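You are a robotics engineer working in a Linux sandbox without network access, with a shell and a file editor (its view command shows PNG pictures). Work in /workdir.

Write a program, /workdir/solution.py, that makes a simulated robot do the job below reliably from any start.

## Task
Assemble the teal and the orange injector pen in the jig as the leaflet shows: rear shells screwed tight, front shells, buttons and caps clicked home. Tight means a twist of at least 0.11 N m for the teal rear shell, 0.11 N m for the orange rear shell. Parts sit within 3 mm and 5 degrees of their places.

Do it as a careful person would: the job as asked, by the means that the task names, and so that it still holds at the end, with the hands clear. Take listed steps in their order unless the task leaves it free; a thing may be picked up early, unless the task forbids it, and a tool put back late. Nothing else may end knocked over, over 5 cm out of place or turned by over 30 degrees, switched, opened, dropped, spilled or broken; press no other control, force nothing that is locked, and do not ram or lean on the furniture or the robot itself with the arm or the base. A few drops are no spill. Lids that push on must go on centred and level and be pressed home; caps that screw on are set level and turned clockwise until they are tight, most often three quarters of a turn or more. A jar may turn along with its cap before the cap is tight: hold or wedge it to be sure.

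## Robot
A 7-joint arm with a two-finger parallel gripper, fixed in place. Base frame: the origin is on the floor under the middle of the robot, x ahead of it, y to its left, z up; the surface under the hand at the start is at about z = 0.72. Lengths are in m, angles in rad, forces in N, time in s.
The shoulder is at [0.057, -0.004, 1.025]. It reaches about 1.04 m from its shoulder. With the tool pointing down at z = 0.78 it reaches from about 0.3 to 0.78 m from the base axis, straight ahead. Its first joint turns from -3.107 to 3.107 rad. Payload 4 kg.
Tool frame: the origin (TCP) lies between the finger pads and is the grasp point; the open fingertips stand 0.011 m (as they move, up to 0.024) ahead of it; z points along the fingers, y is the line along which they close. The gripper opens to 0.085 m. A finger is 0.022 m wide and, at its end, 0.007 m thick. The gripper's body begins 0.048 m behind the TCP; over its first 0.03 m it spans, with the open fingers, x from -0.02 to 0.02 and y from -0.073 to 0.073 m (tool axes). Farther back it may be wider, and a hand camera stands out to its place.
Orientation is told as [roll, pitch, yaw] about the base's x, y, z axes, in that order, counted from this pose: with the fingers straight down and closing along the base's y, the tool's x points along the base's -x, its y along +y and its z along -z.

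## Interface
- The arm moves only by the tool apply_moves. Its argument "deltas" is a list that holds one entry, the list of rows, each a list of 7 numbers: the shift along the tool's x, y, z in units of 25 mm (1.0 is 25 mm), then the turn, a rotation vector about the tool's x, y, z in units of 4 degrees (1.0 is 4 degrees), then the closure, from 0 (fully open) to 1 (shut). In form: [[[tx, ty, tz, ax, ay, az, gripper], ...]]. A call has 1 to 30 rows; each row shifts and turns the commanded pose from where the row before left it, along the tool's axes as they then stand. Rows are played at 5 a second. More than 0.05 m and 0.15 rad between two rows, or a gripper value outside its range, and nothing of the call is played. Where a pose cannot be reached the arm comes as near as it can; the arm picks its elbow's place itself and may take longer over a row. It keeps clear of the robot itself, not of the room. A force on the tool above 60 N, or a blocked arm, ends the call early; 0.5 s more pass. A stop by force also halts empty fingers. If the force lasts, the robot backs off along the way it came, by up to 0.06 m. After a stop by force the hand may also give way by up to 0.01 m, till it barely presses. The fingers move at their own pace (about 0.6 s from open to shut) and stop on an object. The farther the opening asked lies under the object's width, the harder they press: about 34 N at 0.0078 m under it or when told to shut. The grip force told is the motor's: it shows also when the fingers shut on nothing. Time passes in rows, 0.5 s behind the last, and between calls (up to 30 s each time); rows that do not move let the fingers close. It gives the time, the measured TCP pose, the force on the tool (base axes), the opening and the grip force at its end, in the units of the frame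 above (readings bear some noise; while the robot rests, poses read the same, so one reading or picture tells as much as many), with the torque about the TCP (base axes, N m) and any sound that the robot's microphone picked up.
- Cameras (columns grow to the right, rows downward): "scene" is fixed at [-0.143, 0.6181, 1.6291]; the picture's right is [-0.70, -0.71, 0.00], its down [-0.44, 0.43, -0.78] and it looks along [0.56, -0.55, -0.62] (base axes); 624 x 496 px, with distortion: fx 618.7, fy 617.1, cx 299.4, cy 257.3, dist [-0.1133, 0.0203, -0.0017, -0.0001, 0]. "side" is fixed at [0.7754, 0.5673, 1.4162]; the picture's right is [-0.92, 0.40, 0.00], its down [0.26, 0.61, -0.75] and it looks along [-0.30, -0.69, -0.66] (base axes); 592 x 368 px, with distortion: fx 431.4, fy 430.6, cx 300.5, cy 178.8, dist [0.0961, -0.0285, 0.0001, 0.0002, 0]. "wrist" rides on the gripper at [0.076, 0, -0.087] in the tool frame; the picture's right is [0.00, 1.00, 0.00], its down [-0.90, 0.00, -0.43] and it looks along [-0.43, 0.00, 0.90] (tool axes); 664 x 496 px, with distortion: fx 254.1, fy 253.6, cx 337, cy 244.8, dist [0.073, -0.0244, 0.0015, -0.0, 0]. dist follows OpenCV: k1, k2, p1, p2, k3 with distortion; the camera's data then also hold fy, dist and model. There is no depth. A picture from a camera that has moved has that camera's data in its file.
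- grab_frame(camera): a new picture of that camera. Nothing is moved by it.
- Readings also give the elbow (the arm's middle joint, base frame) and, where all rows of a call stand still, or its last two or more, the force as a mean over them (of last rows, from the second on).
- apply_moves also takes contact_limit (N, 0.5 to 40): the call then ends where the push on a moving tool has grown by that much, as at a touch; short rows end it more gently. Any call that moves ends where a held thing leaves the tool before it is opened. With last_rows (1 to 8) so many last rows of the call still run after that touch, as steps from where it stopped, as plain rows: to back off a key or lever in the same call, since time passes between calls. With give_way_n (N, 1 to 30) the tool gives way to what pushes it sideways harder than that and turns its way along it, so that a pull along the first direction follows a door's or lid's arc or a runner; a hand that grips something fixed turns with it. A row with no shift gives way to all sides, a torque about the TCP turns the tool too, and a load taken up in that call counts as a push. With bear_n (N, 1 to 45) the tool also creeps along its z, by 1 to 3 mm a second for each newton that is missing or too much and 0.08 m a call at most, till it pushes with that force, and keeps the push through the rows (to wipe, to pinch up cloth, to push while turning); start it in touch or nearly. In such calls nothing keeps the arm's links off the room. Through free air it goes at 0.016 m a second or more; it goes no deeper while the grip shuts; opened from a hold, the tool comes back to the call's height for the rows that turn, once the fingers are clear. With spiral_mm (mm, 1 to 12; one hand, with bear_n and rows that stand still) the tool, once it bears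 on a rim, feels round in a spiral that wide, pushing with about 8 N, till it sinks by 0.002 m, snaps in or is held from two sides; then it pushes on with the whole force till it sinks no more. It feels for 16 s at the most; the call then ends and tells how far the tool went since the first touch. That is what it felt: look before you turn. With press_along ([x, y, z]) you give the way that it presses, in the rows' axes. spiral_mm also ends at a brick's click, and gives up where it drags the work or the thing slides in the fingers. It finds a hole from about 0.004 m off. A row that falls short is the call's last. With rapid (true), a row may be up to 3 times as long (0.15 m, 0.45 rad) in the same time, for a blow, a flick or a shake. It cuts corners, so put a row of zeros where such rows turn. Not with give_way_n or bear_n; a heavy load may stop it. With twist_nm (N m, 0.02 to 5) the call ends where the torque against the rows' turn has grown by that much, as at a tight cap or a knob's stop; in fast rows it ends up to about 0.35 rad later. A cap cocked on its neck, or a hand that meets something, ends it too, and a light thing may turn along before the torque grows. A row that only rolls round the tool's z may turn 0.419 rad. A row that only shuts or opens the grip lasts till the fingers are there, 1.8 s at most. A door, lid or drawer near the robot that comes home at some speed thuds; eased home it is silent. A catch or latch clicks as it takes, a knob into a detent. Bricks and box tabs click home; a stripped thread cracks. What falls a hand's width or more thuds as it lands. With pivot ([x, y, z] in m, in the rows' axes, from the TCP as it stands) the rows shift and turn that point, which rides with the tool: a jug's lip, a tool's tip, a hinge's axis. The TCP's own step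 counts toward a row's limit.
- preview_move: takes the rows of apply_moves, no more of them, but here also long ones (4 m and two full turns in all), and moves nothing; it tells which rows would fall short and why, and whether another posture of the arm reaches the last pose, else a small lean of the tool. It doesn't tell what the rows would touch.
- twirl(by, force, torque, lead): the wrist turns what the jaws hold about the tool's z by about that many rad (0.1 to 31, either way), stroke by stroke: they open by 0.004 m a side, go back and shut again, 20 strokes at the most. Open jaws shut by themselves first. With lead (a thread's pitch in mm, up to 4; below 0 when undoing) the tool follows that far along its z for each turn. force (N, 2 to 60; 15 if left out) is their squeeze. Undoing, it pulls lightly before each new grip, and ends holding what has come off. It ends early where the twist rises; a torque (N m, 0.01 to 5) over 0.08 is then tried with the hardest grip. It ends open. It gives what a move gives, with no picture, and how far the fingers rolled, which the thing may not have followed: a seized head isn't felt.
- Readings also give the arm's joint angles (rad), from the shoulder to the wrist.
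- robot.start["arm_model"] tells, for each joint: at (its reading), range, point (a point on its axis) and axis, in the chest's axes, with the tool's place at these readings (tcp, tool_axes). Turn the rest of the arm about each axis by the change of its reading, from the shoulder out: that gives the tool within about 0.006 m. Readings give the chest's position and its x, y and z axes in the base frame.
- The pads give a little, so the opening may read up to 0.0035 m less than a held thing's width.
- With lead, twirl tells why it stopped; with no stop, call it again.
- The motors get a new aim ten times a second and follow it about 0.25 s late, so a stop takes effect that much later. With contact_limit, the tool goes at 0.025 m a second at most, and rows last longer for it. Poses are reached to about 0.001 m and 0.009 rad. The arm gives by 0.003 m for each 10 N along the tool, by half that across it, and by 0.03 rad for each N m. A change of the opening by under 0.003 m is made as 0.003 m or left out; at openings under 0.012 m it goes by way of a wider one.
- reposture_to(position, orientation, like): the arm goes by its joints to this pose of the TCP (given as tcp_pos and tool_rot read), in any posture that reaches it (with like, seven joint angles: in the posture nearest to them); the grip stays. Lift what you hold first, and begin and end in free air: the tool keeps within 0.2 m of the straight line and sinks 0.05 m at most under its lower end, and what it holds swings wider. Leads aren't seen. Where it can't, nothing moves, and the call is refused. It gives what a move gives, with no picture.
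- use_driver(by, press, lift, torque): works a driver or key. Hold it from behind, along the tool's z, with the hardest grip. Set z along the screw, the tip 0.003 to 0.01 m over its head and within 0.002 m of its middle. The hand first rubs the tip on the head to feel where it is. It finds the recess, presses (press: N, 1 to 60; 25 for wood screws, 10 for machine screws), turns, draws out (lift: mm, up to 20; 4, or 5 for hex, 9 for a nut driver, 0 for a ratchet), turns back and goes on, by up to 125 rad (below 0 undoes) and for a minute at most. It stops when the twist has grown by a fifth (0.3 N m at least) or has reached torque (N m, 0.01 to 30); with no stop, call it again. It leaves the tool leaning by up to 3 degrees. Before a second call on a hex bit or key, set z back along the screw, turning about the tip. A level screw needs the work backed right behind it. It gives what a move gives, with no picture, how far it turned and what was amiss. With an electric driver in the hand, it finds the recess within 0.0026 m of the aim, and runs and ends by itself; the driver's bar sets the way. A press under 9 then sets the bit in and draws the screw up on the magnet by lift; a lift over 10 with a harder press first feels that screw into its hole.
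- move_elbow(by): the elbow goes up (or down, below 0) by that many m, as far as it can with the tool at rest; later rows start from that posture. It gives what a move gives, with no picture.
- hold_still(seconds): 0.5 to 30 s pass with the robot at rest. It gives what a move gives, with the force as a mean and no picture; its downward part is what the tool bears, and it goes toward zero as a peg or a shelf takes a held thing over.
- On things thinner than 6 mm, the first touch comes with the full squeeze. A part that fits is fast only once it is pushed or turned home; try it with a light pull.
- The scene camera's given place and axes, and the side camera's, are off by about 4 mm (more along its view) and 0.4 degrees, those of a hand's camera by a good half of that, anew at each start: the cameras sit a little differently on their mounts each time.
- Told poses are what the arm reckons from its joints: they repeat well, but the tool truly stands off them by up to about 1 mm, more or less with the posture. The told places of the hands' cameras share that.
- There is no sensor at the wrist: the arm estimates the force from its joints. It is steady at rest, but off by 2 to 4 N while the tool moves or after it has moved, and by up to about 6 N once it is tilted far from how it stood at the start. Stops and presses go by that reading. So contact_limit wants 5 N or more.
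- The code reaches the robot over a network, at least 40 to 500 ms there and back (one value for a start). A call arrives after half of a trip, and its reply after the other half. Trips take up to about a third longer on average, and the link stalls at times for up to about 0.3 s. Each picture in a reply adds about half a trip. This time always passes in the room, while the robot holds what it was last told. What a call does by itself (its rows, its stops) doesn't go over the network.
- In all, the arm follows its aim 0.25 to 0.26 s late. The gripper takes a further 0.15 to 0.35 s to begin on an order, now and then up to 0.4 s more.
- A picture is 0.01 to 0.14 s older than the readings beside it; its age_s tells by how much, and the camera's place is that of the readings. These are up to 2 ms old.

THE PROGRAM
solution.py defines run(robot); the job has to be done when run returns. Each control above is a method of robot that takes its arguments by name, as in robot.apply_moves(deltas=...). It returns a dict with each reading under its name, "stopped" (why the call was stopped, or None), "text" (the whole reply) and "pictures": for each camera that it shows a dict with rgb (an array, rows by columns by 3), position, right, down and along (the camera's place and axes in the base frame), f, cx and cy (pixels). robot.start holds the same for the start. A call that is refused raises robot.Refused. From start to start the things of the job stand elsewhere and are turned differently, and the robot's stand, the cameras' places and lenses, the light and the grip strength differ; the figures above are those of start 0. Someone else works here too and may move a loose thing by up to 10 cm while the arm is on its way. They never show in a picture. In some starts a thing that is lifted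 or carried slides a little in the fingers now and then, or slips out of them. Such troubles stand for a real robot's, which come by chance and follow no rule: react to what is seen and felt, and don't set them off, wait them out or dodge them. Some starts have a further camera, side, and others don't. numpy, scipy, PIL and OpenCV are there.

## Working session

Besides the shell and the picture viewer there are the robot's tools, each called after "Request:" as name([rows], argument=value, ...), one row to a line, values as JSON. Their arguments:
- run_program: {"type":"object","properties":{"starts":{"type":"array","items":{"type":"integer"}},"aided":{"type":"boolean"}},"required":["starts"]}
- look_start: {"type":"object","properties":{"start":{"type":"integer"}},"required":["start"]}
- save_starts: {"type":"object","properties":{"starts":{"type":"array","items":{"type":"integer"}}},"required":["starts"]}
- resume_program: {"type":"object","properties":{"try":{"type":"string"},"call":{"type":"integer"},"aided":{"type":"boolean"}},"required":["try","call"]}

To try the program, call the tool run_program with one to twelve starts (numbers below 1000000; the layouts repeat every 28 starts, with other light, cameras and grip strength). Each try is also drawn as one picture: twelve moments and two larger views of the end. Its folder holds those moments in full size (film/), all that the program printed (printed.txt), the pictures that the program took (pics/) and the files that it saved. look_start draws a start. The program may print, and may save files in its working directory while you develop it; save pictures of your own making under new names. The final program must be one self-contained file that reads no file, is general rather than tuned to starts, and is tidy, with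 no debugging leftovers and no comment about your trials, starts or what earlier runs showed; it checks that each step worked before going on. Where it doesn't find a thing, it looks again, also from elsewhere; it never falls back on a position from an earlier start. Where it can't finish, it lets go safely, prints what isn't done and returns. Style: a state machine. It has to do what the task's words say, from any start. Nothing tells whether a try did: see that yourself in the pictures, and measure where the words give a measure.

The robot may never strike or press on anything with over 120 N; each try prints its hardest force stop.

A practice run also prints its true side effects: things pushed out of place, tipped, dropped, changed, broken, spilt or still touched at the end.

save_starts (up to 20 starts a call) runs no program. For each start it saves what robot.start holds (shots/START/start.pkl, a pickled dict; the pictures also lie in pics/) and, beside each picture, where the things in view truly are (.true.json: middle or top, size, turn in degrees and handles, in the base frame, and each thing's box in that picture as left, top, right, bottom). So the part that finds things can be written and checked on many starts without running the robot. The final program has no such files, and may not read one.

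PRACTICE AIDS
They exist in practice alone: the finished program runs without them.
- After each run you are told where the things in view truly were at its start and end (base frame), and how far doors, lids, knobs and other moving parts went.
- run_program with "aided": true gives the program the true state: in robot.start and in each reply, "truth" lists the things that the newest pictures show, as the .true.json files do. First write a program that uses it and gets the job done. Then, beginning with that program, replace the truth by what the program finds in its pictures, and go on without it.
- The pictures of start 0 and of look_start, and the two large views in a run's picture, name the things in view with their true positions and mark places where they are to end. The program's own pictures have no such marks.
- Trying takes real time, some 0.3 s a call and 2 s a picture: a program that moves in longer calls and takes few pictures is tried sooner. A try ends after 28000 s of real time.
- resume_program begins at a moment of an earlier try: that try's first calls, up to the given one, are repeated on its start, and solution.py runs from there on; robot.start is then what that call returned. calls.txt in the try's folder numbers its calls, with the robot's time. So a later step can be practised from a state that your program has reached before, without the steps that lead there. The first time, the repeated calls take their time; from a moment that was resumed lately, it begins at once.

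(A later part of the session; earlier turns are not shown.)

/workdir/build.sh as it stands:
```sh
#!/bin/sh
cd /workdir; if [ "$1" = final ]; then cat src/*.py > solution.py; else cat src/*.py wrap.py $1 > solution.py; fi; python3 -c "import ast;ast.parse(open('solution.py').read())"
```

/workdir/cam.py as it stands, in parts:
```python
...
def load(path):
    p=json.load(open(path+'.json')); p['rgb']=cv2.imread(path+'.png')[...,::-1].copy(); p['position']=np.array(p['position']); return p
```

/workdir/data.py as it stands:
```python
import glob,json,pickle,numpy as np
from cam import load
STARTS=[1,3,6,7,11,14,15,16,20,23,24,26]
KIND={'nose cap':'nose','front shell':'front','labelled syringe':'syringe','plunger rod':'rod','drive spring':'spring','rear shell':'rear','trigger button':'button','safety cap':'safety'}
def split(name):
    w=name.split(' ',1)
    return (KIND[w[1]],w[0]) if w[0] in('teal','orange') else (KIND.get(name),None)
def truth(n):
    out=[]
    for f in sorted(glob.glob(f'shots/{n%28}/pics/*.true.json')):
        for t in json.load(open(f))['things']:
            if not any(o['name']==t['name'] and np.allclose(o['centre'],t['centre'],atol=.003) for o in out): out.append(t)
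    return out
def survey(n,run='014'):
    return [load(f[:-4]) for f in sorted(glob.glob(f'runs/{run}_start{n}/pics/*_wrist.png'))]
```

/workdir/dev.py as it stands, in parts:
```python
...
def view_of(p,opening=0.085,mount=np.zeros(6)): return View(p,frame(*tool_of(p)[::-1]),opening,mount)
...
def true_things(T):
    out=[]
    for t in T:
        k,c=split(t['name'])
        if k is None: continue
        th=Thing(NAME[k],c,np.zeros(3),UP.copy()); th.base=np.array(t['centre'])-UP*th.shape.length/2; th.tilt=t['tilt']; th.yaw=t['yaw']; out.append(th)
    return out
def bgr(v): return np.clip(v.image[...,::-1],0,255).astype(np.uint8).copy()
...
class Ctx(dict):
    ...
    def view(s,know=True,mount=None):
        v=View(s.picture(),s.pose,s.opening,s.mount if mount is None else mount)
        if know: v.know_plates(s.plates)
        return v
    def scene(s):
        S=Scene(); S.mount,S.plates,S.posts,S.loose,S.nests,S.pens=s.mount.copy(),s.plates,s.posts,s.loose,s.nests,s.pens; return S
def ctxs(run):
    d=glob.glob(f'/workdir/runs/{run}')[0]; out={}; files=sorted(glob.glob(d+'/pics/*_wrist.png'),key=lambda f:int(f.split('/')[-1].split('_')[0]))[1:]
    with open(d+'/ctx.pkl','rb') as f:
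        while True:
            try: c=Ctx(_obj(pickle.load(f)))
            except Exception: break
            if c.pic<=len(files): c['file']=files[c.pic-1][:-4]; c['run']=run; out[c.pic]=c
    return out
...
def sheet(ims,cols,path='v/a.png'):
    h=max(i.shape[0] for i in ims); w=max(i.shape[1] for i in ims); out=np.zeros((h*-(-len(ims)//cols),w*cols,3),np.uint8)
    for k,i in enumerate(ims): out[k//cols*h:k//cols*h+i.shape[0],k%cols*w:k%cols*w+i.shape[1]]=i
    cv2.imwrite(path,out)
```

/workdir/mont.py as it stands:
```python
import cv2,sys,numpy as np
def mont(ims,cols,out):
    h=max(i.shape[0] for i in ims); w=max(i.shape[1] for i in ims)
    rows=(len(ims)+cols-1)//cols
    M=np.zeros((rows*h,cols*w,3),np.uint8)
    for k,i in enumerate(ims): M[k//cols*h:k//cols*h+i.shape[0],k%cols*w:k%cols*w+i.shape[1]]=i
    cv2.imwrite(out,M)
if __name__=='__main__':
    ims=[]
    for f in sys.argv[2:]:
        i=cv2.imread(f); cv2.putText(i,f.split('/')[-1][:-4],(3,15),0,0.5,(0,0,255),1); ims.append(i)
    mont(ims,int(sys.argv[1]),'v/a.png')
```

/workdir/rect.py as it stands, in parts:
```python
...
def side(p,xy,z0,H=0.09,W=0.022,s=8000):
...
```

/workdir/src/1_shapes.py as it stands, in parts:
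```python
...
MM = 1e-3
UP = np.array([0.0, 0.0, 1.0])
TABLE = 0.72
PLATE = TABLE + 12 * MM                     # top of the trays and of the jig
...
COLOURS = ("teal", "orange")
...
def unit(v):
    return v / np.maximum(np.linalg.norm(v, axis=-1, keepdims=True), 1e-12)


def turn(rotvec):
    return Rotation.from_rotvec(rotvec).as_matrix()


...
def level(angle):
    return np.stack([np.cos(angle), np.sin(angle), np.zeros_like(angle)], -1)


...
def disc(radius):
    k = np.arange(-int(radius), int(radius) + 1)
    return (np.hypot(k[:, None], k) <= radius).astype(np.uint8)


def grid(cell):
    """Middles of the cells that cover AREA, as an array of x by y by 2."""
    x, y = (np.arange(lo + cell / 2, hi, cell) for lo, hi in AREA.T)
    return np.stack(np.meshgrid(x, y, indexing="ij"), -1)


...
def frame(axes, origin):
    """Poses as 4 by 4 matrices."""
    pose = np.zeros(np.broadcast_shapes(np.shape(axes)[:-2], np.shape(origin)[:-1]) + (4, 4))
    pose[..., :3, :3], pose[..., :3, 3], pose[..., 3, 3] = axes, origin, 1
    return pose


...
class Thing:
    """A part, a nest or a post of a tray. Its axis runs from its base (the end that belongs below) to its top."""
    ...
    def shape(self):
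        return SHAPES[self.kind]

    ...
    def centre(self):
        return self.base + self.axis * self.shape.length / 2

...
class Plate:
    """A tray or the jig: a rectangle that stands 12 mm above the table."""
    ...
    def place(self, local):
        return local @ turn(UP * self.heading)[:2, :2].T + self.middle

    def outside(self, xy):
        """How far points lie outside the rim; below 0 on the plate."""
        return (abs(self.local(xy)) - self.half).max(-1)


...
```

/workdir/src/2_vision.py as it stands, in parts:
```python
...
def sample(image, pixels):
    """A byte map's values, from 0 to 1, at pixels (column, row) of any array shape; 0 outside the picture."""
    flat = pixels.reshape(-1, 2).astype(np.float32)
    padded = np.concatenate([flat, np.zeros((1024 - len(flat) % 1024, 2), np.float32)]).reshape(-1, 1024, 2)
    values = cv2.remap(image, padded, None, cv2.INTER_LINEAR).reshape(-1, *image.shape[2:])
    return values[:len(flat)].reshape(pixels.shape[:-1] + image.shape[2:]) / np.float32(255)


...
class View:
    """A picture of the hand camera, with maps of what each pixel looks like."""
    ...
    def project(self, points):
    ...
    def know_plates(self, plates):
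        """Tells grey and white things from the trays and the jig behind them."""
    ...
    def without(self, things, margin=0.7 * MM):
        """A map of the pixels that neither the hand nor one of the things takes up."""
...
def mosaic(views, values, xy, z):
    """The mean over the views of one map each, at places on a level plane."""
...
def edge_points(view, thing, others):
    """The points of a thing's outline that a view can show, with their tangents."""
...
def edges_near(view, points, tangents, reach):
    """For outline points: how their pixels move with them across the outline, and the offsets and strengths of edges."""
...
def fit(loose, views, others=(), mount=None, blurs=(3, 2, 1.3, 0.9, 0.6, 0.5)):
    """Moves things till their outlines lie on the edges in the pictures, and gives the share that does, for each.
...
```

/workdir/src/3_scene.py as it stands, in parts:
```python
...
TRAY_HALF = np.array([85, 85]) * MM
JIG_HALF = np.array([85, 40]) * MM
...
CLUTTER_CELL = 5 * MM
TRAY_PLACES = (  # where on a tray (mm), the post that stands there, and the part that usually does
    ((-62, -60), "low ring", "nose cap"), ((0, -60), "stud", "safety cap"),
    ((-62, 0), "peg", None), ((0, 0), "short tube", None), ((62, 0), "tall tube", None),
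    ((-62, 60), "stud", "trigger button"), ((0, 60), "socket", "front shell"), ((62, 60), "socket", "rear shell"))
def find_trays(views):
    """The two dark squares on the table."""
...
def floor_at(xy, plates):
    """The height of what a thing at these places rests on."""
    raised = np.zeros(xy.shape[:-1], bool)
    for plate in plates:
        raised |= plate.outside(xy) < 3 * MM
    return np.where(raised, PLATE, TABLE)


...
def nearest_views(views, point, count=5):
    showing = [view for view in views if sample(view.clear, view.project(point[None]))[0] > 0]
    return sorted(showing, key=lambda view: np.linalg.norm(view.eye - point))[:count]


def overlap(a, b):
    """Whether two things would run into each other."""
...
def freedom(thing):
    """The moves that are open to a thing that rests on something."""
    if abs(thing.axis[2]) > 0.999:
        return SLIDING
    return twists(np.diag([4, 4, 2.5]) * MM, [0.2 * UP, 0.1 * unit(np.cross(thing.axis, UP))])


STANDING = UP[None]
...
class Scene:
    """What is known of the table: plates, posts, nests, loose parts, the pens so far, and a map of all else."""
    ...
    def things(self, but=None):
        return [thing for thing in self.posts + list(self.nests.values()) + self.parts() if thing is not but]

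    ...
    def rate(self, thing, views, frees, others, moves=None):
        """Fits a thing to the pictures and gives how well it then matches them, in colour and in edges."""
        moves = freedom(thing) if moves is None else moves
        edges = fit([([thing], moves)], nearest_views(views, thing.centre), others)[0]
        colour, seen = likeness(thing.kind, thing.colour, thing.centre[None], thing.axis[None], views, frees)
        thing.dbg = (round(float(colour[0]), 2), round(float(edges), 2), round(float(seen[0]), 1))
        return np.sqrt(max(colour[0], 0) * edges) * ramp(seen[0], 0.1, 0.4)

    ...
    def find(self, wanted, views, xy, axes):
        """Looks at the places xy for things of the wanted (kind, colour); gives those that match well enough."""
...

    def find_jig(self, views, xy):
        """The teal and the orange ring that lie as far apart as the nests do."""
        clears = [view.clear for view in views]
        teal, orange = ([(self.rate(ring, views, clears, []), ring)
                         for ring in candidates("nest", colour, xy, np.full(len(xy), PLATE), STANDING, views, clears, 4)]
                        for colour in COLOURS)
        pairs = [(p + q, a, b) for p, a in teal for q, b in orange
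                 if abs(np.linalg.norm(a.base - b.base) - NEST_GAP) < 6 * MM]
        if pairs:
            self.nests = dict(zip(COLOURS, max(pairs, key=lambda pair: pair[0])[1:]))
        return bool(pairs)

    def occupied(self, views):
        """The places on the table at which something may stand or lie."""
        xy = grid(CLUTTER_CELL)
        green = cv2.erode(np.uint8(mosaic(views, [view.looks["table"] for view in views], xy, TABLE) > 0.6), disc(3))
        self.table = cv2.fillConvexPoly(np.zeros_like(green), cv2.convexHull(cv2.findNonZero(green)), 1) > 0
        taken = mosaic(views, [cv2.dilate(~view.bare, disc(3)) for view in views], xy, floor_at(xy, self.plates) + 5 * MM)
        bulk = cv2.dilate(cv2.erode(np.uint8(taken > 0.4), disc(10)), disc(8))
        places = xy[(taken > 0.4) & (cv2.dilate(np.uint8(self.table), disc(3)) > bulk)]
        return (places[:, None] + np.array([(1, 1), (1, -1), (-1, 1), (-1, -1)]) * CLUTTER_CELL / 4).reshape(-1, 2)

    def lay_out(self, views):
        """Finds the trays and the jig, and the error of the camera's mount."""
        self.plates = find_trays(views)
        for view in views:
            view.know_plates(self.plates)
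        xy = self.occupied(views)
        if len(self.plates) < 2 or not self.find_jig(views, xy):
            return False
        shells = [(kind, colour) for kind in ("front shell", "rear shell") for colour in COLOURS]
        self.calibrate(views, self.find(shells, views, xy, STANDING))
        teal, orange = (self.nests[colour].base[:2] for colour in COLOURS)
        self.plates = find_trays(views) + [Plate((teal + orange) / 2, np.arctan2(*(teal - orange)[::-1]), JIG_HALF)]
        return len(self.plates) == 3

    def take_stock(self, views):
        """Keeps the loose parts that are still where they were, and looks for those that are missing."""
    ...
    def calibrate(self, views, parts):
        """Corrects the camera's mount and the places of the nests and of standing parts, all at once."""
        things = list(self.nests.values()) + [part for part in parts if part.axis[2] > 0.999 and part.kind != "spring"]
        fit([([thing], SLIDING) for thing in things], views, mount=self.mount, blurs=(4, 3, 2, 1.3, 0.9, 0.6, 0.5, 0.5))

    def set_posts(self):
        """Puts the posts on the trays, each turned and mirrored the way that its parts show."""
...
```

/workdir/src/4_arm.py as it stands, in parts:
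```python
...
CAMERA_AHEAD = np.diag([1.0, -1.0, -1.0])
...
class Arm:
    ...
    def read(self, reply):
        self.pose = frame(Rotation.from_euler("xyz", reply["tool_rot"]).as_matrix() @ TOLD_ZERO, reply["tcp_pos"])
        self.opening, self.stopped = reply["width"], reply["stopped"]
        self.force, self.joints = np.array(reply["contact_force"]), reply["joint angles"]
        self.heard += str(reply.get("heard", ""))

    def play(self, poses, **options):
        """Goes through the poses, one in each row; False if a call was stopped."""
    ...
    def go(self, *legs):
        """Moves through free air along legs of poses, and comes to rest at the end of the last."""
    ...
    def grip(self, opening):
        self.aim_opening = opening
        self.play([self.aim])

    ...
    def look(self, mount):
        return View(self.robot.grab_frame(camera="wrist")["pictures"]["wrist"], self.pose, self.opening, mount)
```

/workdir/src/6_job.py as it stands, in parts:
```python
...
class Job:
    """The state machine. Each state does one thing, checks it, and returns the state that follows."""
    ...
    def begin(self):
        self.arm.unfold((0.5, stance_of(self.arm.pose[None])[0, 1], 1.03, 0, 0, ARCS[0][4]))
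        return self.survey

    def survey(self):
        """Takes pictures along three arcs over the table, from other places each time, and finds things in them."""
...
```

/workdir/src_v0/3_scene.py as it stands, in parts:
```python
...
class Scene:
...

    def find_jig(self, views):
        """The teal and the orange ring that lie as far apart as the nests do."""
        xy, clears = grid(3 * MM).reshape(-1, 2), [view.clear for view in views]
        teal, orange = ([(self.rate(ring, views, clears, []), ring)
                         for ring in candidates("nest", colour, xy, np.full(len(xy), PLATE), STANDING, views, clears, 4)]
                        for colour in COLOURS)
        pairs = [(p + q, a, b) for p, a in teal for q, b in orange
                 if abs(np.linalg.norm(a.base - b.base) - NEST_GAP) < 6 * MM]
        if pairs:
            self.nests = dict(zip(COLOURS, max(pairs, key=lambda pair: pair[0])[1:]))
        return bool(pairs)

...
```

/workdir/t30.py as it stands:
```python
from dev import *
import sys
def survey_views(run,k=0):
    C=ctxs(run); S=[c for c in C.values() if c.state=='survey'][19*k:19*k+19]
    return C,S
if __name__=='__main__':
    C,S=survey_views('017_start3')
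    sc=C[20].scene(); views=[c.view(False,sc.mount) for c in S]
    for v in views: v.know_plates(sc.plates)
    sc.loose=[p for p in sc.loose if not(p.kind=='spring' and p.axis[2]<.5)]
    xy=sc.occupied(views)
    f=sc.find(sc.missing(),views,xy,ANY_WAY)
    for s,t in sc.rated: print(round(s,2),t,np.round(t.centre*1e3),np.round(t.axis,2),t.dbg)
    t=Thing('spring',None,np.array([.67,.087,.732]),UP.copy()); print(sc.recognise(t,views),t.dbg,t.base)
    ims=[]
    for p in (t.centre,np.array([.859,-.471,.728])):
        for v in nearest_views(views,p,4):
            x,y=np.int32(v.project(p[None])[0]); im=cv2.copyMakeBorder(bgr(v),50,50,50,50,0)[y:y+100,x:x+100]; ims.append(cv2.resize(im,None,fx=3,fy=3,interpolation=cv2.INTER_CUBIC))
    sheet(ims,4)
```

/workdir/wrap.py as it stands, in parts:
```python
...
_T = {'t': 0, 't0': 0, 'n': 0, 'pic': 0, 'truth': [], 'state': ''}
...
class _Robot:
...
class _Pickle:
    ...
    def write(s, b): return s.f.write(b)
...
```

```bash
cd /workdir && cat > dry.py <<'E'
from dev import *
import itertools
RACK=None
def true_scene(n):
    T=true_things(truth(n)); S=Scene()
    for t in T:
        if t.tilt>45:
            c=t.centre; t.axis=level(np.radians(t.yaw-90.)); t.base=c-t.axis*t.shape.length/2
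    S.loose=T
    for col in COLOURS:
        P={t.kind:t.centre[:2] for t in T if t.colour==col}; best=None
        items=[(np.array(p)*MM,P[k]) for p,_,k in TRAY_PLACES if k]
        for (a,A),(b,B) in itertools.combinations(items,2):
            for m in (1,-1):
                f=np.array([1,m]); h=np.arctan2(*(B-A)[::-1])-np.arctan2(*((b-a)*f)[::-1]); pl=Plate(np.zeros(2),h,TRAY_HALF); pl.middle=A-pl.place(a*f)
                e=sum(min(np.linalg.norm(pl.place(x*f)-X),.005) for x,X in items)
                if best is None or e<best[0]: best=(e,pl)
        S.plates.append(best[1])
    mid=(S.plates[0].middle+S.plates[1].middle)/2
    S.set_posts()
    return S,mid
if __name__=='__main__':
    for n in range(28):
        S,mid=true_scene(n); print(n,mid.round(3),len(S.posts),len(S.loose),round(np.linalg.norm(S.plates[0].middle-S.plates[1].middle),3))
E
OMP_NUM_THREADS=1 python3 dry.py
```

```text
0 [ 0.608 -0.044] 16 16 0.46
1 [ 0.604 -0.066] 16 16 0.39
2 [0.591 0.024] 16 16 0.436
3 [0.713 0.048] 16 16 0.423
4 [0.588 0.007] 16 16 0.459
5 [0.647 0.056] 16 16 0.467
6 [ 0.624 -0.01 ] 16 16 0.44
7 [ 0.653 -0.019] 16 16 0.439
8 [0.621 0.109] 16 16 0.452
9 [0.585 0.095] 16 16 0.485
10 [0.638 0.036] 16 16 0.382
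11 [ 0.642 -0.001] 16 16 0.42
12 [ 0.708 -0.161] 16 16 0.476
13 [0.593 0.014] 16 16 0.42
14 [ 0.539 -0.151] 16 16 0.524
15 [ 0.568 -0.033] 16 16 0.464
16 [ 0.567 -0.052] 16 16 0.479
17 [ 0.557 -0.008] 16 16 0.49
18 [0.589 0.029] 16 16 0.477
19 [0.654 0.051] 16 16 0.45
20 [0.616 0.158] 16 16 0.493
21 [ 0.718 -0.055] 16 16 0.487
22 [0.652 0.086] 16 16 0.41
23 [ 0.684 -0.065] 16 16 0.479
24 [0.697 0.091] 16 16 0.492
25 [0.63  0.032] 16 16 0.46
26 [0.535 0.092] 16 16 0.475
27 [0.575 0.139] 16 16 0.421
```

```bash
cd /workdir && cat > jigs.py <<'E'
from dry import *
J={}
for n in range(28):
    f=sorted(glob.glob(f'shots/{n}/pics/*_scene.png'))[0]; v=View(load(f[:-4]),frame(np.eye(3),np.array([0,0,9.])),0.08,np.zeros(6)); best=[]
    for x in np.arange(.475,.8,.05):
        for y in np.arange(-.255,.26,.05):
            t=np.linspace(0,6.28,24); s=0
            for col,dy in(('teal',.045),('orange',-.045)):
                m=cv2.dilate(v.looks[col],disc(3)); s+=sample(m,v.project(np.array([x,y+dy,.745])+.0175*level(t))).mean()
            s+=sample(v.image,v.project(np.array([[x,y,.732],[x+.025,y,.732],[x-.025,y,.732]]))).mean()
            best.append((round(s,2),round(x,3),round(y,3)))
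    best.sort(reverse=True); J[n]=best[0][1:]; print(n,[float(b) for b in best[0]],float(best[1][0]),end=' | ')
pickle.dump(J,open('jigs.pkl','wb'))
E
OMP_NUM_THREADS=1 python3 jigs.py
```

```text
0 [2.509999990463257, 0.625, -0.055] 1.6200000047683716 | 1 [2.0999999046325684, 0.625, -0.055] 1.4199999570846558 | 2 [2.5899999141693115, 0.675, 0.045] 1.1799999475479126 | 3 [2.440000057220459, 0.675, 0.045] 1.2400000095367432 | 4 [2.5799999237060547, 0.625, -0.005] 1.440000057220459 | 5 [2.759999990463257, 0.675, 0.045] 1.0399999618530273 | 6 [2.640000104904175, 0.625, -0.005] 1.5299999713897705 | 7 [2.6600000858306885, 0.725, -0.005] 1.3899999856948853 | 8 [2.6700000762939453, 0.675, 0.095] 1.2599999904632568 | 9 [2.5999999046325684, 0.625, 0.095] 0.9800000190734863 | 10 [2.5399999618530273, 0.675, 0.045] 1.0299999713897705 | 11 [2.259999990463257, 0.675, -0.005] 1.440000057220459 | 12 [2.6600000858306885, 0.675, -0.155] 1.1699999570846558 | 13 [2.140000104904175, 0.625, -0.005] 1.3200000524520874 | 14 [2.569999933242798, 0.575, -0.155] 1.190000057220459 | 15 [2.549999952316284, 0.575, -0.055] 1.1299999952316284 | 16 [2.509999990463257, 0.625, -0.055] 0.9800000190734863 | 17 [1.5399999618530273, 0.575, -0.005] 1.3300000429153442 | 18 [2.7300000190734863, 0.575, 0.045] 1.5099999904632568 | 19 [2.5399999618530273, 0.625, 0.045] 1.5 | 20 [2.6700000762939453, 0.625, 0.145] 1.100000023841858 | 21 [2.619999885559082, 0.675, -0.055] 1.309999942779541 | 22 [2.7100000381469727, 0.625, 0.095] 1.159999966621399 | 23 [2.5299999713897705, 0.725, -0.055] 1.3899999856948853 | 24 [2.450000047683716, 0.725, 0.095] 1.0199999809265137 | 25 [2.619999885559082, 0.625, 0.045] 0.9399999976158142 | 26 [2.569999933242798, 0.575, 0.095] 1.4500000476837158 | 27 [2.7200000286102295, 0.575, 0.145] 1.6100000143051147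 | 
```

```bash
cd /workdir && python3 - <<'E'
s=open('dry.py').read()
s=s[:s.index("    mid=(S.plates")]+'''    j=np.array(pickle.load(open('/workdir/jigs.pkl','rb'))[n]); S.plates.append(Plate(j,np.pi/2,JIG_HALF))
    S.nests={c:Thing('nest',c,np.r_[j+(0,dy),PLATE],UP) for c,dy in zip(COLOURS,(.045,-.045))}
    S.set_posts(); xy=grid(CLUTTER_CELL); S.table=(xy[...,0]>.27)&(xy[...,1]<.47)
    return S
if __name__=='__main__':
    far=[]
    for n in range(28):
        S=true_scene(n); out=[]
        for p in S.loose:
            d=min(np.linalg.norm(p.centre[:2]-q.base[:2]) for q in S.nests.values())
            if d<.08: out.append(f'{p.kind[:7]} {d*1e3:.0f}' + (' on' if p.base[2]>.725 else ''))
            far.append((round(min(pl.outside(p.centre[:2]) for pl in S.plates),3),n,p.kind,round(np.linalg.norm(p.centre[:2]),3)))
        print(n,out)
    print(sorted(far)[-6:]); print(sorted(far,key=lambda f:f[3])[-6:])
'''
open('dry.py','w').write(s)
E
OMP_NUM_THREADS=1 python3 dry.py | sed 's/np.float64//g'
```

```text
0 ['syringe 8 on']
1 ['syringe 28 on', 'plunger 33 on']
2 ['syringe 70']
3 ['spring 6 on']
4 ['plunger 37 on', 'syringe 59', 'spring 75']
5 []
6 ['syringe 67', 'spring 65']
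7 ['plunger 54', 'syringe 37 on', 'spring 78']
8 ['plunger 50']
9 ['syringe 67']
10 ['syringe 66', 'syringe 68']
11 ['syringe 7 on', 'plunger 47', 'plunger 9 on']
12 ['plunger 67']
13 ['plunger 25 on']
14 []
15 ['spring 70']
16 ['plunger 26 on']
17 ['syringe 54', 'plunger 80', 'spring 61']
18 ['plunger 30 on', 'syringe 72']
19 ['syringe 60', 'spring 28 on']
20 ['plunger 31 on', 'spring 31 on']
21 ['syringe 77', 'spring 68']
22 []
23 ['spring 30 on', 'plunger 76', 'spring 38 on']
24 ['syringe 32 on', 'spring 71']
25 ['plunger 79']
26 ['syringe 77', 'spring 64 on', 'plunger 70', 'spring 30 on']
27 ['spring 68', 'plunger 52']
[((0.107), 5, 'spring', (0.608)), ((0.109), 27, 'syringe', (0.453)), ((0.112), 9, 'plunger rod', (0.779)), ((0.118), 15, 'spring', (0.779)), ((0.129), 1, 'spring', (0.811)), ((0.155), 9, 'spring', (0.872))]
[((-0.024), 21, 'rear shell', (0.873)), ((0.098), 5, 'spring', (0.879)), ((-0.023), 24, 'rear shell', (0.88)), ((0.093), 20, 'syringe', (0.89)), ((0.053), 23, 'syringe', (0.896)), ((0.063), 24, 'syringe', (0.896))]
```

```bash
cd /workdir && cat > exp3.py <<'E'

def run(robot):
    j = Job(_Robot(robot)); _T['job'] = j; arm = j.arm
    j.begin()
    c = np.array([0.502, -0.15, 0.729]); Rz = lambda a: turn(UP * a) @ CAMERA_AHEAD
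    arm.go(frame(Rz(0), c + (0, 0, 0.2)))
    for a in (0, np.pi / 2, -np.pi / 2):
        arm.go(frame(Rz(a), c + (0, 0, 0.11)))
        arm.go(frame(Rz(a), c + (0, 0, 0.075) - 0.04 * level(np.float64(a))))
        arm.look(np.zeros(6))
        arm.go(frame(Rz(a), c + (0, 0, 0.11)))
    arm.grip(0.025); arm.go(frame(Rz(0), c + (0, 0, 0.11)))
    for k in range(3):
        for dx in (0.0175, -0.0175):
            arm.go(frame(Rz(0), c + (dx, 0, 0.04)))
            arm.go(frame(Rz(0), c + (dx, 0, 0.018)))
            arm.grip(0.0); w = []
            for i in range(6): arm.play([arm.aim]); w.append(arm.opening)
            print('STEM', dx, np.mean(w), w)
            arm.grip(0.025)
            arm.go(frame(Rz(0), c + (dx, 0, 0.04)))
    print('\n' * 3000)
E
./build.sh exp3.py
```

```text
(no output)
```

Request:
run_program(starts=[15], aided=true)

```text
start 15: the program ran to its end; ended at 114 s after 82 calls; force stops 0; side effects: none; picture: runs/018_start15/film.png
truly, at the start (base frame, m): teal nose cap middle [0.469, 0.136, 0.748], turned -90.0 degrees; teal labelled syringe middle [0.468, 0.075, 0.761], turned -144.0 degrees; plunger rod middle [0.436, -0.033, 0.749], turned 99.0 degrees; drive spring middle [0.734, 0.262, 0.737], turned 15.0 degrees; orange nose cap middle [0.549, -0.197, 0.748], turned -95.0 degrees; orange labelled syringe middle [0.462, -0.311, 0.761], turned 105.0 degrees; plunger rod middle [0.502, -0.15, 0.729], turned 89.0 degrees; drive spring middle [0.645, -0.005, 0.737], turned -98.0 degrees; teal front shell middle [0.531, 0.256, 0.767], turned -90.0 degrees; teal rear shell middle [0.593, 0.257, 0.774], turned -90.0 degrees; teal trigger button middle [0.454, 0.266, 0.74], turned 128.0 degrees; teal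 safety cap middle [0.531, 0.136, 0.743], turned -90.0 degrees; orange front shell middle [0.601, -0.322, 0.767], turned -95.0 degrees; orange rear shell middle [0.662, -0.327, 0.774], turned -95.0 degrees; orange trigger button middle [0.532, -0.298, 0.74], turned 67.0 degrees; orange safety cap middle [0.611, -0.202, 0.743], turned -95.0 degrees
truly, at the end (base frame, m): teal nose cap middle [0.469, 0.136, 0.748], turned -90.0 degrees; teal labelled syringe middle [0.468, 0.075, 0.761], turned -144.0 degrees; plunger rod middle [0.436, -0.033, 0.749], turned 99.0 degrees; drive spring middle [0.734, 0.262, 0.737], turned 15.0 degrees; orange nose cap middle [0.549, -0.197, 0.748], turned -95.0 degrees; orange labelled syringe middle [0.462, -0.311, 0.761], turned 105.0 degrees; plunger rod middle [0.502, -0.15, 0.729], turned 89.0 degrees; drive spring middle [0.645, -0.005, 0.737], turned -98.0 degrees; teal front shell middle [0.531, 0.256, 0.767], turned -90.0 degrees; teal rear shell middle [0.593, 0.257, 0.774], turned -90.0 degrees; teal trigger button middle [0.454, 0.266, 0.74], turned 128.0 degrees; teal safety cap middle [0.531, 0.136, 0.743], turned -90.0 degrees; orange front shell middle [0.601, -0.322, 0.767], turned -95.0 degrees; orange rear shell middle [0.662, -0.327, 0.774], turned -95.0 degrees; orange trigger button middle [0.532, -0.298, 0.74], turned 67.0 degrees; orange safety cap middle [0.611, -0.202, 0.743], turned -95.0 degrees
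```

```bash
cd /workdir && grep STEM runs/018_start15/printed.txt; python3 - <<'E'
from dev import *
C=ctxs('018_start15'); ims=[]
for c in C.values():
    v=c.view(False); x,y=np.int32(v.project(np.array([[.502,-.15,.729]]))[0]); im=cv2.copyMakeBorder(bgr(v),80,80,80,80,0)[y:y+160,x:x+160]; ims.append(cv2.resize(im,None,fx=3,fy=3,interpolation=cv2.INTER_CUBIC))
sheet(ims,3)
E
```

```text
STEM 0.0175 0.0 [0.0, 0.0, 0.0, 0.0, 0.0, 0.0]
STEM -0.0175 0.0 [0.0, 0.0, 0.0, 0.0, 0.0, 0.0]
STEM 0.0175 0.0 [0.0, 0.0, 0.0, 0.0, 0.0, 0.0]
STEM -0.0175 0.0 [0.0, 0.0, 0.0, 0.0, 0.0, 0.0]
STEM 0.0175 0.0 [0.0, 0.0, 0.0, 0.0, 0.0, 0.0]
STEM -0.0175 0.0 [0.0, 0.0, 0.0, 0.0, 0.0, 0.0]
```

View /workdir/v/a.png

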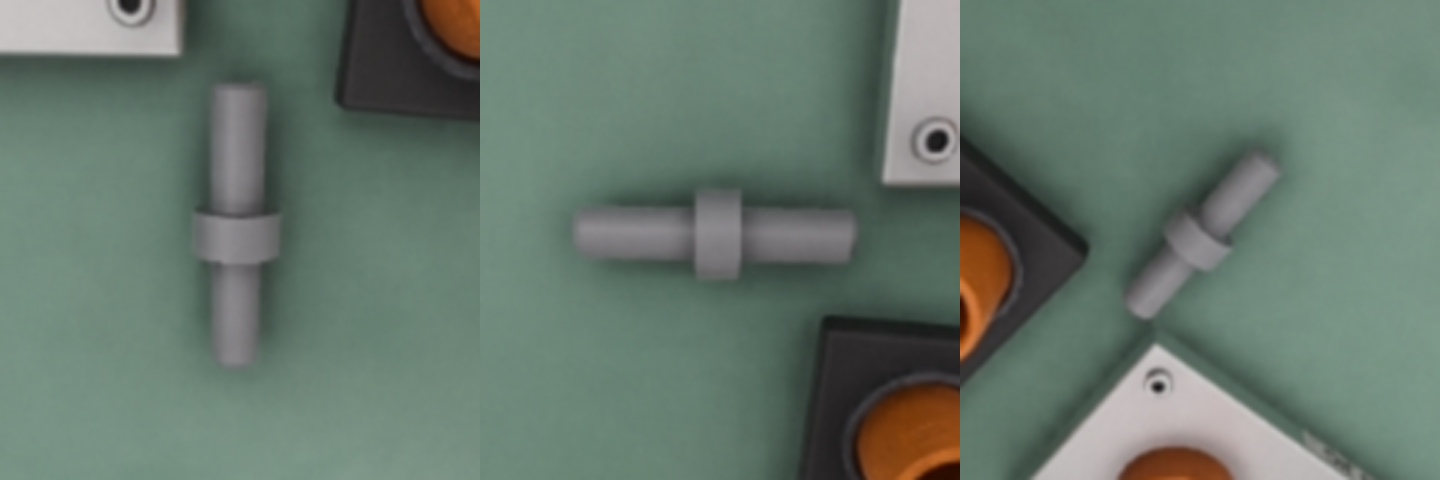

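```bash
cd /workdir && grep -v '^$' runs/018_start15/printed.txt | head -14 | cut -c1-250; sed -n 1,22p runs/018_start15/calls.txt | cut -c1-200
```

```text
begin [call 0 t 0 cpu 1] 
      call 1 t 12.6 rows 0 reposture_to p [496.1, -65.5, 1030.1] F [-0.2, 1.1, -0.5] Mz -0.02 w 85.1 ff 0.0  
      call 15 t 40.1 rows 1 {} p [501.4, -151.0, 839.6] F [0.8, 1.3, -1.0] Mz 0.08 w 24.9 ff 0.0  
      call 19 t 44.8 rows 1 {} p [501.4, -151.0, 839.6] F [1.0, 1.4, -1.1] Mz 0.09 w 0.0 ff 27.0  
      call 20 t 45.8 rows 1 {} p [501.4, -151.0, 839.6] F [0.8, 1.3, -1.1] Mz 0.08 w 0.0 ff 27.2  
      call 21 t 46.9 rows 1 {} p [501.4, -151.0, 839.6] F [0.9, 1.3, -1.1] Mz 0.08 w 0.0 ff 27.8  
      call 22 t 47.9 rows 1 {} p [501.4, -151.0, 839.6] F [0.9, 1.3, -1.1] Mz 0.08 w 0.0 ff 27.4  
      call 23 t 48.9 rows 1 {} p [501.4, -151.0, 839.6] F [0.9, 1.3, -1.1] Mz 0.08 w 0.0 ff 27.8  
      call 24 t 49.9 rows 1 {} p [501.4, -151.0, 839.6] F [0.8, 1.3, -1.2] Mz 0.08 w 0.0 ff 28.0  
      call 25 t 50.9 rows 1 {} p [501.4, -151.0, 839.6] F [0.9, 1.3, -1.1] Mz 0.09 w 0.0 ff 28.2  
STEM 0.0175 0.0 [0.0, 0.0, 0.0, 0.0, 0.0, 0.0]
      call 26 t 52.4 rows 1 {} p [501.4, -151.0, 839.6] F [0.8, 1.4, -1.1] Mz 0.09 w 24.9 ff 0.1  
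      call 30 t 56.9 rows 1 {} p [501.4, -151.0, 839.6] F [0.8, 1.4, -1.2] Mz 0.08 w 0.0 ff 28.2  
      call 31 t 57.9 rows 1 {} p [501.4, -151.0, 839.6] F [0.8, 1.3, -1.2] Mz 0.09 w 0.0 ff 28.2  
1 12.6 s reposture_to
2 16.6 s apply_moves
3 18.4 s apply_moves
4 20.1 s apply_moves
5 20.4 s grab_frame
6 22.3 s apply_moves
7 26.2 s apply_moves
8 27.9 s apply_moves
9 28.3 s grab_frame
10 30.2 s apply_moves
11 35.6 s apply_moves
12 36.7 s apply_moves
13 37.0 s grab_frame
14 38.3 s apply_moves
15 40.1 s apply_moves
16 41.1 s apply_moves
17 42.2 s apply_moves
18 43.2 s apply_moves
19 44.8 s apply_moves
20 45.8 s apply_moves
21 46.9 s apply_moves
22 47.9 s apply_moves
```

```bash
cd /workdir && cat > exp3.py <<'E'

def run(robot):
    j = Job(_Robot(robot)); _T['job'] = j; arm = j.arm
    j.begin()
    c = np.array([0.502, -0.15, 0.729]); Rz = lambda a: turn(UP * a) @ CAMERA_AHEAD
    arm.go(frame(Rz(0), c + (0, 0, 0.2)))
    arm.grip(0.025); arm.go(frame(Rz(0), c + (0, 0, 0.11)))
    for k in range(3):
        for dx in (0.0175, -0.0175):
            arm.go(frame(Rz(0), c + (dx, 0, 0.04)))
            arm.go(frame(Rz(0), c + (dx, 0, 0.019)))
            arm.grip(0.0); w = []
            for i in range(3): arm.play([arm.aim]); w.append(arm.opening)
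            print('STEM', dx, np.mean(w), w)
            arm.grip(0.025)
            arm.go(frame(Rz(0), c + (dx, 0, 0.04)))
    arm.grip(0.085)
    for a in (1.57, 0, -1.57, 0):
        arm.go(frame(Rz(a), c + (0, 0, 0.11)))
        if a:
            arm.go(frame(Rz(a), c + (0, 0, 0.045) - 0.066 * level(np.float64(a))))
            arm.look(np.zeros(6))
            arm.go(frame(Rz(a), c + (0, 0, 0.11)))
    for k in range(2):
        rep = robot.apply_moves(deltas=[[[0.0, 0, 0, 0, 0, 6, 0]] * 12]); print('TEXT', rep['stopped'], rep['text'], [k for k in rep])
    rep = robot.apply_moves(deltas=[[[0.0, 0, -1, 0, 0, 0, 0]] * 2]); print('TEXT', rep['stopped'], rep['text'])
    rep = robot.apply_moves(deltas=[[[0.0, 0, 0, 0, 0, -6, 0]] * 4]); print('TEXT', rep['stopped'], rep['text'])
    print('\n' * 3000)
E
./build.sh exp3.py
```

```text
(no output)
```

Request:
run_program(starts=[15], aided=true)

```text
start 15: the program ran to its end; ended at 117 s after 67 calls; force stops 0; side effects: none; picture: runs/019_start15/film.png
truly, at the start (base frame, m): teal nose cap middle [0.469, 0.136, 0.748], turned -90.0 degrees; teal labelled syringe middle [0.468, 0.075, 0.761], turned -144.0 degrees; plunger rod middle [0.436, -0.033, 0.749], turned 99.0 degrees; drive spring middle [0.734, 0.262, 0.737], turned 15.0 degrees; orange nose cap middle [0.549, -0.197, 0.748], turned -95.0 degrees; orange labelled syringe middle [0.462, -0.311, 0.761], turned 105.0 degrees; plunger rod middle [0.502, -0.15, 0.729], turned 89.0 degrees; drive spring middle [0.645, -0.005, 0.737], turned -98.0 degrees; teal front shell middle [0.531, 0.256, 0.767], turned -90.0 degrees; teal rear shell middle [0.593, 0.257, 0.774], turned -90.0 degrees; teal trigger button middle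 [0.454, 0.266, 0.74], turned 128.0 degrees; teal safety cap middle [0.531, 0.136, 0.743], turned -90.0 degrees; orange front shell middle [0.601, -0.322, 0.767], turned -95.0 degrees; orange rear shell middle [0.662, -0.327, 0.774], turned -95.0 degrees; orange trigger button middle [0.532, -0.298, 0.74], turned 67.0 degrees; orange safety cap middle [0.611, -0.202, 0.743], turned -95.0 degrees
truly, at the end (base frame, m): teal nose cap middle [0.469, 0.136, 0.748], turned -90.0 degrees; teal labelled syringe middle [0.468, 0.075, 0.761], turned -144.0 degrees; plunger rod middle [0.436, -0.033, 0.749], turned 99.0 degrees; drive spring middle [0.734, 0.262, 0.737], turned 15.0 degrees; orange nose cap middle [0.55, -0.198, 0.748], turned -95.0 degrees; orange labelled syringe middle [0.462, -0.311, 0.761], turned 105.0 degrees; plunger rod middle [0.501, -0.15, 0.729], turned 90.0 degrees; drive spring middle [0.645, -0.005, 0.737], turned -98.0 degrees; teal front shell middle [0.531, 0.256, 0.767], turned -90.0 degrees; teal rear shell middle [0.593, 0.257, 0.774], turned -90.0 degrees; teal trigger button middle [0.454, 0.266, 0.74], turned 128.0 degrees; teal safety cap middle [0.531, 0.136, 0.743], turned -90.0 degrees; orange front shell middle [0.601, -0.323, 0.767], turned -95.0 degrees; orange rear shell middle [0.663, -0.328, 0.774], turned -95.0 degrees; orange trigger button middle [0.533, -0.299, 0.74], turned 67.0 degrees; orange safety cap middle [0.612, -0.203, 0.743], turned -95.0 degrees
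```

```bash
cd /workdir && grep -E 'STEM' runs/019_start15/printed.txt; grep -A12 TEXT runs/019_start15/printed.txt | grep -v '^$' | grep -vE '^(elbow|chest|width|finger|moment|contact|time)' | cut -c1-420 | head -30; python3 - <<'E'
from dev import *
C=ctxs('019_start15'); ims=[]
for c in C.values():
    v=c.view(False); t=Thing('plunger rod',None,np.array([.501-.029,-.15,.729]),np.array([1.,0,0])); fit([([t],freedom(t))],[v])
    s=np.arange(-32,32,.1)*MM; w=np.arange(-12,12,.1)*MM; side=unit(np.cross(t.axis,v.eye-t.centre))
    if side[1]<0: side=-side
    im=sample(v.image,v.project(t.centre+s[None,:,None]*t.axis+w[:,None,None]*side)); ims.append(np.uint8(im[...,::-1].clip(0,.7)*360))
    g=np.log(im[...,0]/im[...,1])
    for a,b in((60,250),(390,580)):
        p=g[:,a:b].mean(1); d=np.gradient(cv2.GaussianBlur(p[:,None],(0,0),2)[:,0]); i,k=d[:120].argmax(),120+d[120:].argmin(); print((k-i)/10,end=' ')
    print()
sheet(ims,2)
E
```

```text
STEM 0.0175 0.0103 [0.0103, 0.0103, 0.0103]
STEM -0.0175 0.0099 [0.0099, 0.0099, 0.0099]
STEM 0.0175 0.0103 [0.0103, 0.0103, 0.0103]
STEM -0.0175 0.0099 [0.0099, 0.0099, 0.0099]
STEM 0.0175 0.0103 [0.0103, 0.0103, 0.0103]
STEM -0.0175 0.0099 [0.0099, 0.0099, 0.0099]
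TEXT None time: 112.1
tcp_pos: [0.502, -0.1498, 0.8384]
tool_rot: [-0.005, 0.0, -1.346]
joint angles: [0.363, 1.562, 2.011, 1.756, -1.468, 1.998, -3.067]
out of reach, approached as far as the arm can: row 11 (row 11: joint 7 at its end (1 is at the shoulder); short by 0.0 m and 0.122 rad)
joints allow a turn about the tool's z of: [0.0, -6.109]
TEXT None time: 113.1
tcp_pos: [0.5021, -0.1496, 0.8388]
tool_rot: [-0.003, 0.002, -1.344]
joint angles: [0.363, 1.56, 2.009, 1.756, -1.468, 1.998, -3.067]
out of reach, approached as far as the arm can: row 1 (row 1: joint 7 at its end (1 is at the shoulder); short by 0.0 m and 0.419 rad)
joints allow a turn about the tool's z of: [0.0, -6.109]
TEXT None time: 114.5
tcp_pos: [0.5022, -0.15, 0.889]
tool_rot: [-0.002, 0.0, -1.344]
joint angles: [0.349, 1.47, 2.065, 1.702, -1.388, 2.04, -3.063]
joints allow a turn about the tool's z of: [0.0, -6.283]
TEXT None time: 116.7
tcp_pos: [0.5026, -0.1492, 0.8885]
tool_rot: [-0.002, 0.0, 0.34]
joint angles: [0.356, 0.787, 1.171, 1.703, -0.778, 1.194, -1.778]
joints allow a turn about the tool's z of: [1.571, -6.283]
10.5 10.9 
10.4 11.1 
```

View /workdir/v/a.png

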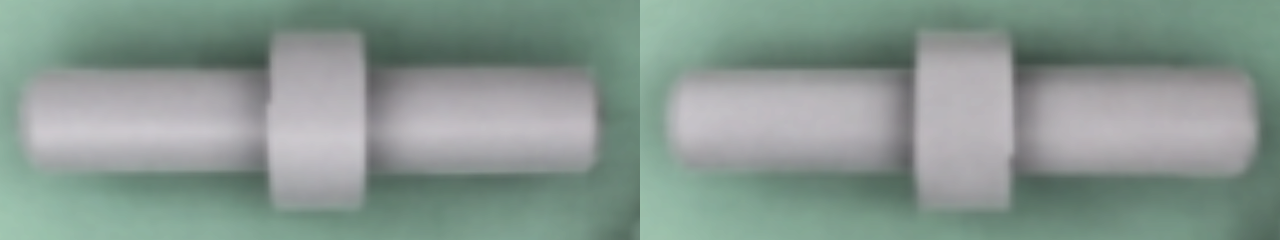

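```bash
cd /workdir && grep -v '^$' runs/017_start15/printed.txt | grep -m3 -E ' w (9|10)\.[0-9] ' | cut -c1-140; cat > t32.py <<'E'
from t30 import *
def taper(rod,views,others):
    sums=np.zeros((2,2))
    for view in views:
        points,tangents=edge_points(view,rod,others)
        if not len(points): continue
        h=(points-rod.centre)@rod.axis
        out=unit(points-rod.centre-h[:,None]*rod.axis)
        pull,offsets,strengths,_=edges_near(view,points,tangents,2)
        scale=(pull*out).sum(1)
        k=(strengths*np.exp(-.5*(offsets/1.2)**2)).argmax(1); i=np.arange(len(k))
        more=offsets[i,k]/scale; w=strengths[i,k]*scale**2
        side=np.sign(np.cross(out,view.eye-points)@rod.axis)
        ok=(abs(tangents@rod.axis)>.9)&(abs(h)>8*MM)&(abs(h)<26*MM)
        m=[[ (np.median(more[g]),w[g].sum()) if (g:=ok&(np.sign(h)==e)&(side==s)).sum()>3 else (0,0) for s in(1,-1)] for e in(-1,1)]
        m=np.array(m); W=m[...,1].min(); sums[0]+=(W*(m[0,:,0].sum()-m[1,:,0].sum()),W)
    return sums[0,0]/(sums[0,1]+1e-9)
for run in sorted(glob.glob('runs/01[67]_*')):
    C=ctxs(run[5:]); first=next(c for c in C.values() if c.state!='survey'); S=[C[k] for k in range(first.pic-19,first.pic)]
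    sc=first.scene(); views=[c.view(False,sc.mount) for c in S]
    print(run,[(np.round(p.axis,1).tolist(),round(taper(p,nearest_views(views,p.centre,8),sc.things(p))*1e3,2)) for p in sc.loose if p.kind=='plunger rod'])
E
OMP_NUM_THREADS=1 python3 t32.py | sed 's/np.float64//g'
```

```text
      call 156 t 283.2 rows 1 {} p [435.4, -33.0, 780.8] F [0.6, 0.9, -1.0] Mz -0.21 w 9.9 ff 35.5  
      call 163 t 292.9 rows 2 {'contact_limit': 8} p [574.0, -9.4, 863.3] F [0.5, 1.4, 2.1] Mz -0.14 w 9.9 ff 34.6  
runs/016_start0 [([0.0, 0.0, 1.0], (0.03)), ([0.0, 0.0, 1.0], (0.43))]
runs/016_start2 [([0.0, 0.0, 1.0], (0.18)), ([0.0, 0.0, 1.0], (0.34))]
runs/016_start7 [([0.0, 0.0, 1.0], (0.73)), ([0.0, 0.0, 1.0], (0.18))]
runs/017_start0 [([0.0, 0.0, 1.0], (0.25)), ([0.0, 0.0, 1.0], (0.07))]
runs/017_start1 [([0.0, 0.0, 1.0], (0.68)), ([-0.0, 1.0, 0.0], (-0.15))]
runs/017_start11 [([0.0, 0.0, 1.0], (1.68)), ([0.0, 0.0, 1.0], (0.42))]
runs/017_start15 [([1.0, -0.0, 0.0], (-0.85)), ([0.0, 0.0, 1.0], (0.43))]
runs/017_start16 [([0.0, 0.0, 1.0], (1.12)), ([0.0, 0.0, 1.0], (1.13))]
runs/017_start20 [([0.0, 0.0, 1.0], (0.57)), ([0.0, 0.0, 1.0], (-0.17))]
runs/017_start24 [([0.0, 0.0, 1.0], (0.66)), ([0.0, 0.0, 1.0], (0.76))]
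runs/017_start26 [([0.0, 0.0, 1.0], (0.53)), ([0.0, 0.0, 1.0], (0.35))]
runs/017_start3 [([0.0, 0.0, 1.0], (-0.3)), ([0.0, 0.0, 1.0], (0.88))]
runs/017_start6 [([1.0, 0.1, -0.0], (0.45)), ([0.0, 0.0, 1.0], (0.75))]
```

```bash
cd /workdir && python3 - <<'E'
s=open('src/3_scene.py').read()
old=s[s.index("    def occupied(self, views):"):s.index("    def lay_out(self, views):")]
new='''    def occupied(self, views, reach):
        """The places on the table, within a reach of the plates, at which something small may stand or lie."""
        xy = grid(CLUTTER_CELL)
        green = cv2.erode(np.uint8(mosaic(views, [view.looks["table"] for view in views], xy, TABLE) > 0.6), disc(3))
        self.table = cv2.fillConvexPoly(np.zeros_like(green), cv2.convexHull(cv2.findNonZero(green)), 1) > 0
        bare = mosaic(views, [cv2.erode(view.bare, disc(3)) for view in views], xy, floor_at(xy, self.plates) + 5 * MM)
        near = np.min([plate.outside(xy) for plate in self.plates], 0)
        taken = np.uint8(bare < 0.6)
        bulk = cv2.erode(taken & (near > 0), disc(7))
        for _ in range(11):
            bulk = cv2.dilate(bulk, disc(1.5)) & taken & (near > 0)
        places = xy[(taken > bulk) & (cv2.dilate(np.uint8(self.table), disc(3)) > 0) & (near < reach)]
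        return (places[:, None] + np.array([(1, 1), (1, -1), (-1, 1), (-1, -1)]) * CLUTTER_CELL / 4).reshape(-1, 2)

'''
s=s.replace(old,new)
old=s[s.index("    def find_jig(self, views, xy):"):s.index("        clears = [view.clear")]
s=s.replace(old,'''    def find_jig(self, views):
        """The teal and the orange ring between the trays that lie as far apart as the nests do."""
        xy = grid(2.5 * MM).reshape(-1, 2)
        xy = xy[np.linalg.norm(xy - np.mean([tray.middle for tray in self.plates], 0), axis=1) < 0.2]
''')
old=s[s.index("        self.plates = find_trays(views)\n"):s.index("        teal, orange = (self.nests[colour].base[:2]")]
s=s.replace(old,'''        self.plates = find_trays(views)
        if len(self.plates) < 2:
            return False
        for view in views:
            view.know_plates(self.plates)
        if not self.find_jig(views):
            return False
        shells = [(kind, colour) for kind in ("front shell", "rear shell") for colour in COLOURS]
        self.calibrate(views, self.find(shells, views, self.occupied(views, 0.0), STANDING))
''')
s=s.replace("        xy = self.occupied(views)\n        if not self.posts:","        xy = self.occupied(views, 0.22)\n        if not self.posts:")
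open('src/3_scene.py','w').write(s)
E
cat > reg.py <<'E'
from dev import *
from multiprocessing import Pool
def views_of(key):
    if key[:3]=='014':
        n=int(key.split('start')[1]); return [view_of(p) for p in survey(n)[1:]],n
    C=ctxs(key); S=[c for c in C.values() if c.state=='survey'][:19]
    return [c.view(False,np.zeros(6)) for c in S],int(key.split('start')[1])
def one(key):
    cv2.setNumThreads(1); t0=time.process_time(); views,n=views_of(key); S=Scene()
    if not S.lay_out(views): return f'{key} NO LAYOUT'
    S.take_stock(views); out=[]; T=true_things(truth(n))
    def match(p): return [t for t in T if (t.kind,t.colour)==(p.kind,p.colour) and np.linalg.norm(t.centre-p.centre)<.006 and (t.tilt>45)==(abs(p.axis[2])<.5) and p.axis[2]>-.5]
    for t in T:
        if not any(t in match(p) for p in S.loose):
            u=Thing(t.kind,t.colour,t.base.copy(),UP.copy()); r=S.rate(u,views,[v.without(S.posts+list(S.nests.values())) for v in views],[]); out.append(f'MISS {t} {np.round(t.centre*1e3)} would {r:.2f} {u.dbg}')
    out+=[f'FALSE {p} {np.round(p.centre*1e3)} {np.round(p.axis,1)} {p.score:.2f} {p.dbg}' for p in S.loose if not match(p)]
    good=[p for p in S.loose if match(p)]; low=min(good,key=lambda p:p.score); err=max(good,key=lambda p:np.linalg.norm(match(p)[0].centre-p.centre))
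    fal=[(s,p) for s,p in S.rated if not match(p) and not any(overlap(p,q) for q in good)]; f=max(fal,key=lambda r:r[0]) if fal else None
    pickle.dump(S.clutter,open(f'v/clut{n%28}.pkl','wb'))
    return f"{key} {time.process_time()-t0:.0f}s low {low} {low.score:.2f} err {err} {np.linalg.norm(match(err)[0].centre-err.centre)*1e3:.1f} false {f and (round(f[0],2),str(f[1]),np.round(f[1].centre*1e3).tolist())} "+' '.join('\n     '+o for o in out)
if __name__=='__main__':
    keys=[d[5:] for a in sys.argv[1:] for d in sorted(glob.glob('runs/'+a))]
    with Pool(2) as P:
        for r in P.imap(one,keys): print(r.replace('np.float64',''),flush=True)
E
ls runs/014_start1/pics | head -3; OMP_NUM_THREADS=1 python3 reg.py '01[67]_*'
```

```text
000_scene.json
000_scene.png
000_side.json
016_start0 31s low teal syringe 0.58 err spring 1.8 false ((0.37), 'spring', [624.0, -94.0, 738.0]) 
016_start2 36s low plunger rod 0.52 err spring 1.3 false None 
016_start7 31s low spring 0.57 err spring 2.3 false ((0.2), 'plunger rod', [728.0, -49.0, 740.0]) 
017_start0 29s low teal syringe 0.59 err spring 1.8 false ((0.34), 'spring', [624.0, -94.0, 739.0]) 
017_start1 32s low plunger rod 0.42 err spring 1.5 false None 
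017_start11 NO LAYOUT
017_start15 32s low spring 0.56 err spring 1.8 false None 
017_start16 33s low plunger rod 0.52 err spring 1.7 false ((0.3), 'spring', [623.0, -98.0, 741.0]) 
017_start20 32s low spring 0.47 err spring 2.0 false None 
017_start24 32s low plunger rod 0.51 err orange rear shell 2.2 false None 
017_start26 33s low spring 0.49 err spring 3.7 false None 
017_start3 33s low plunger rod 0.56 err spring 1.3 false ((0.37), 'spring', [675.0, 94.0, 739.0]) 
     MISS spring [670.  87. 749.] would 0.46 (0.46, 0.46, 4.5)
017_start6 37s low spring 0.52 err plunger rod 1.3 false None 
```

```bash
cd /workdir && cat > t33.py <<'E'
from reg import *
ims=[]
for key,p in (('017_start1',(.647,-.035,.755)),('017_start3',(.67,.087,.749)),('017_start20',(.65,.208,.749)),('017_start11',(.68,.047,.755))):
    C=ctxs(key); first=next(c for c in C.values() if c.state!='survey'); S=[C[k] for k in range(first.pic-19,first.pic)]
    sc=first.scene(); views=[c.view(False,sc.mount) for c in S]; p=np.array(p)
    for v in nearest_views(views,p,8)[::2]:
        v.know_plates(sc.plates); x,y=np.int32(v.project(p[None])[0])
        for im in (bgr(v),cv2.cvtColor(v.looks['pale'],cv2.COLOR_GRAY2BGR)):
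            ims.append(cv2.resize(cv2.copyMakeBorder(im,45,45,45,45,0)[y:y+90,x:x+90],None,fx=2,fy=2,interpolation=cv2.INTER_CUBIC))
sheet(ims,8)
E
OMP_NUM_THREADS=1 python3 t33.py
```

```text
(no output)
```

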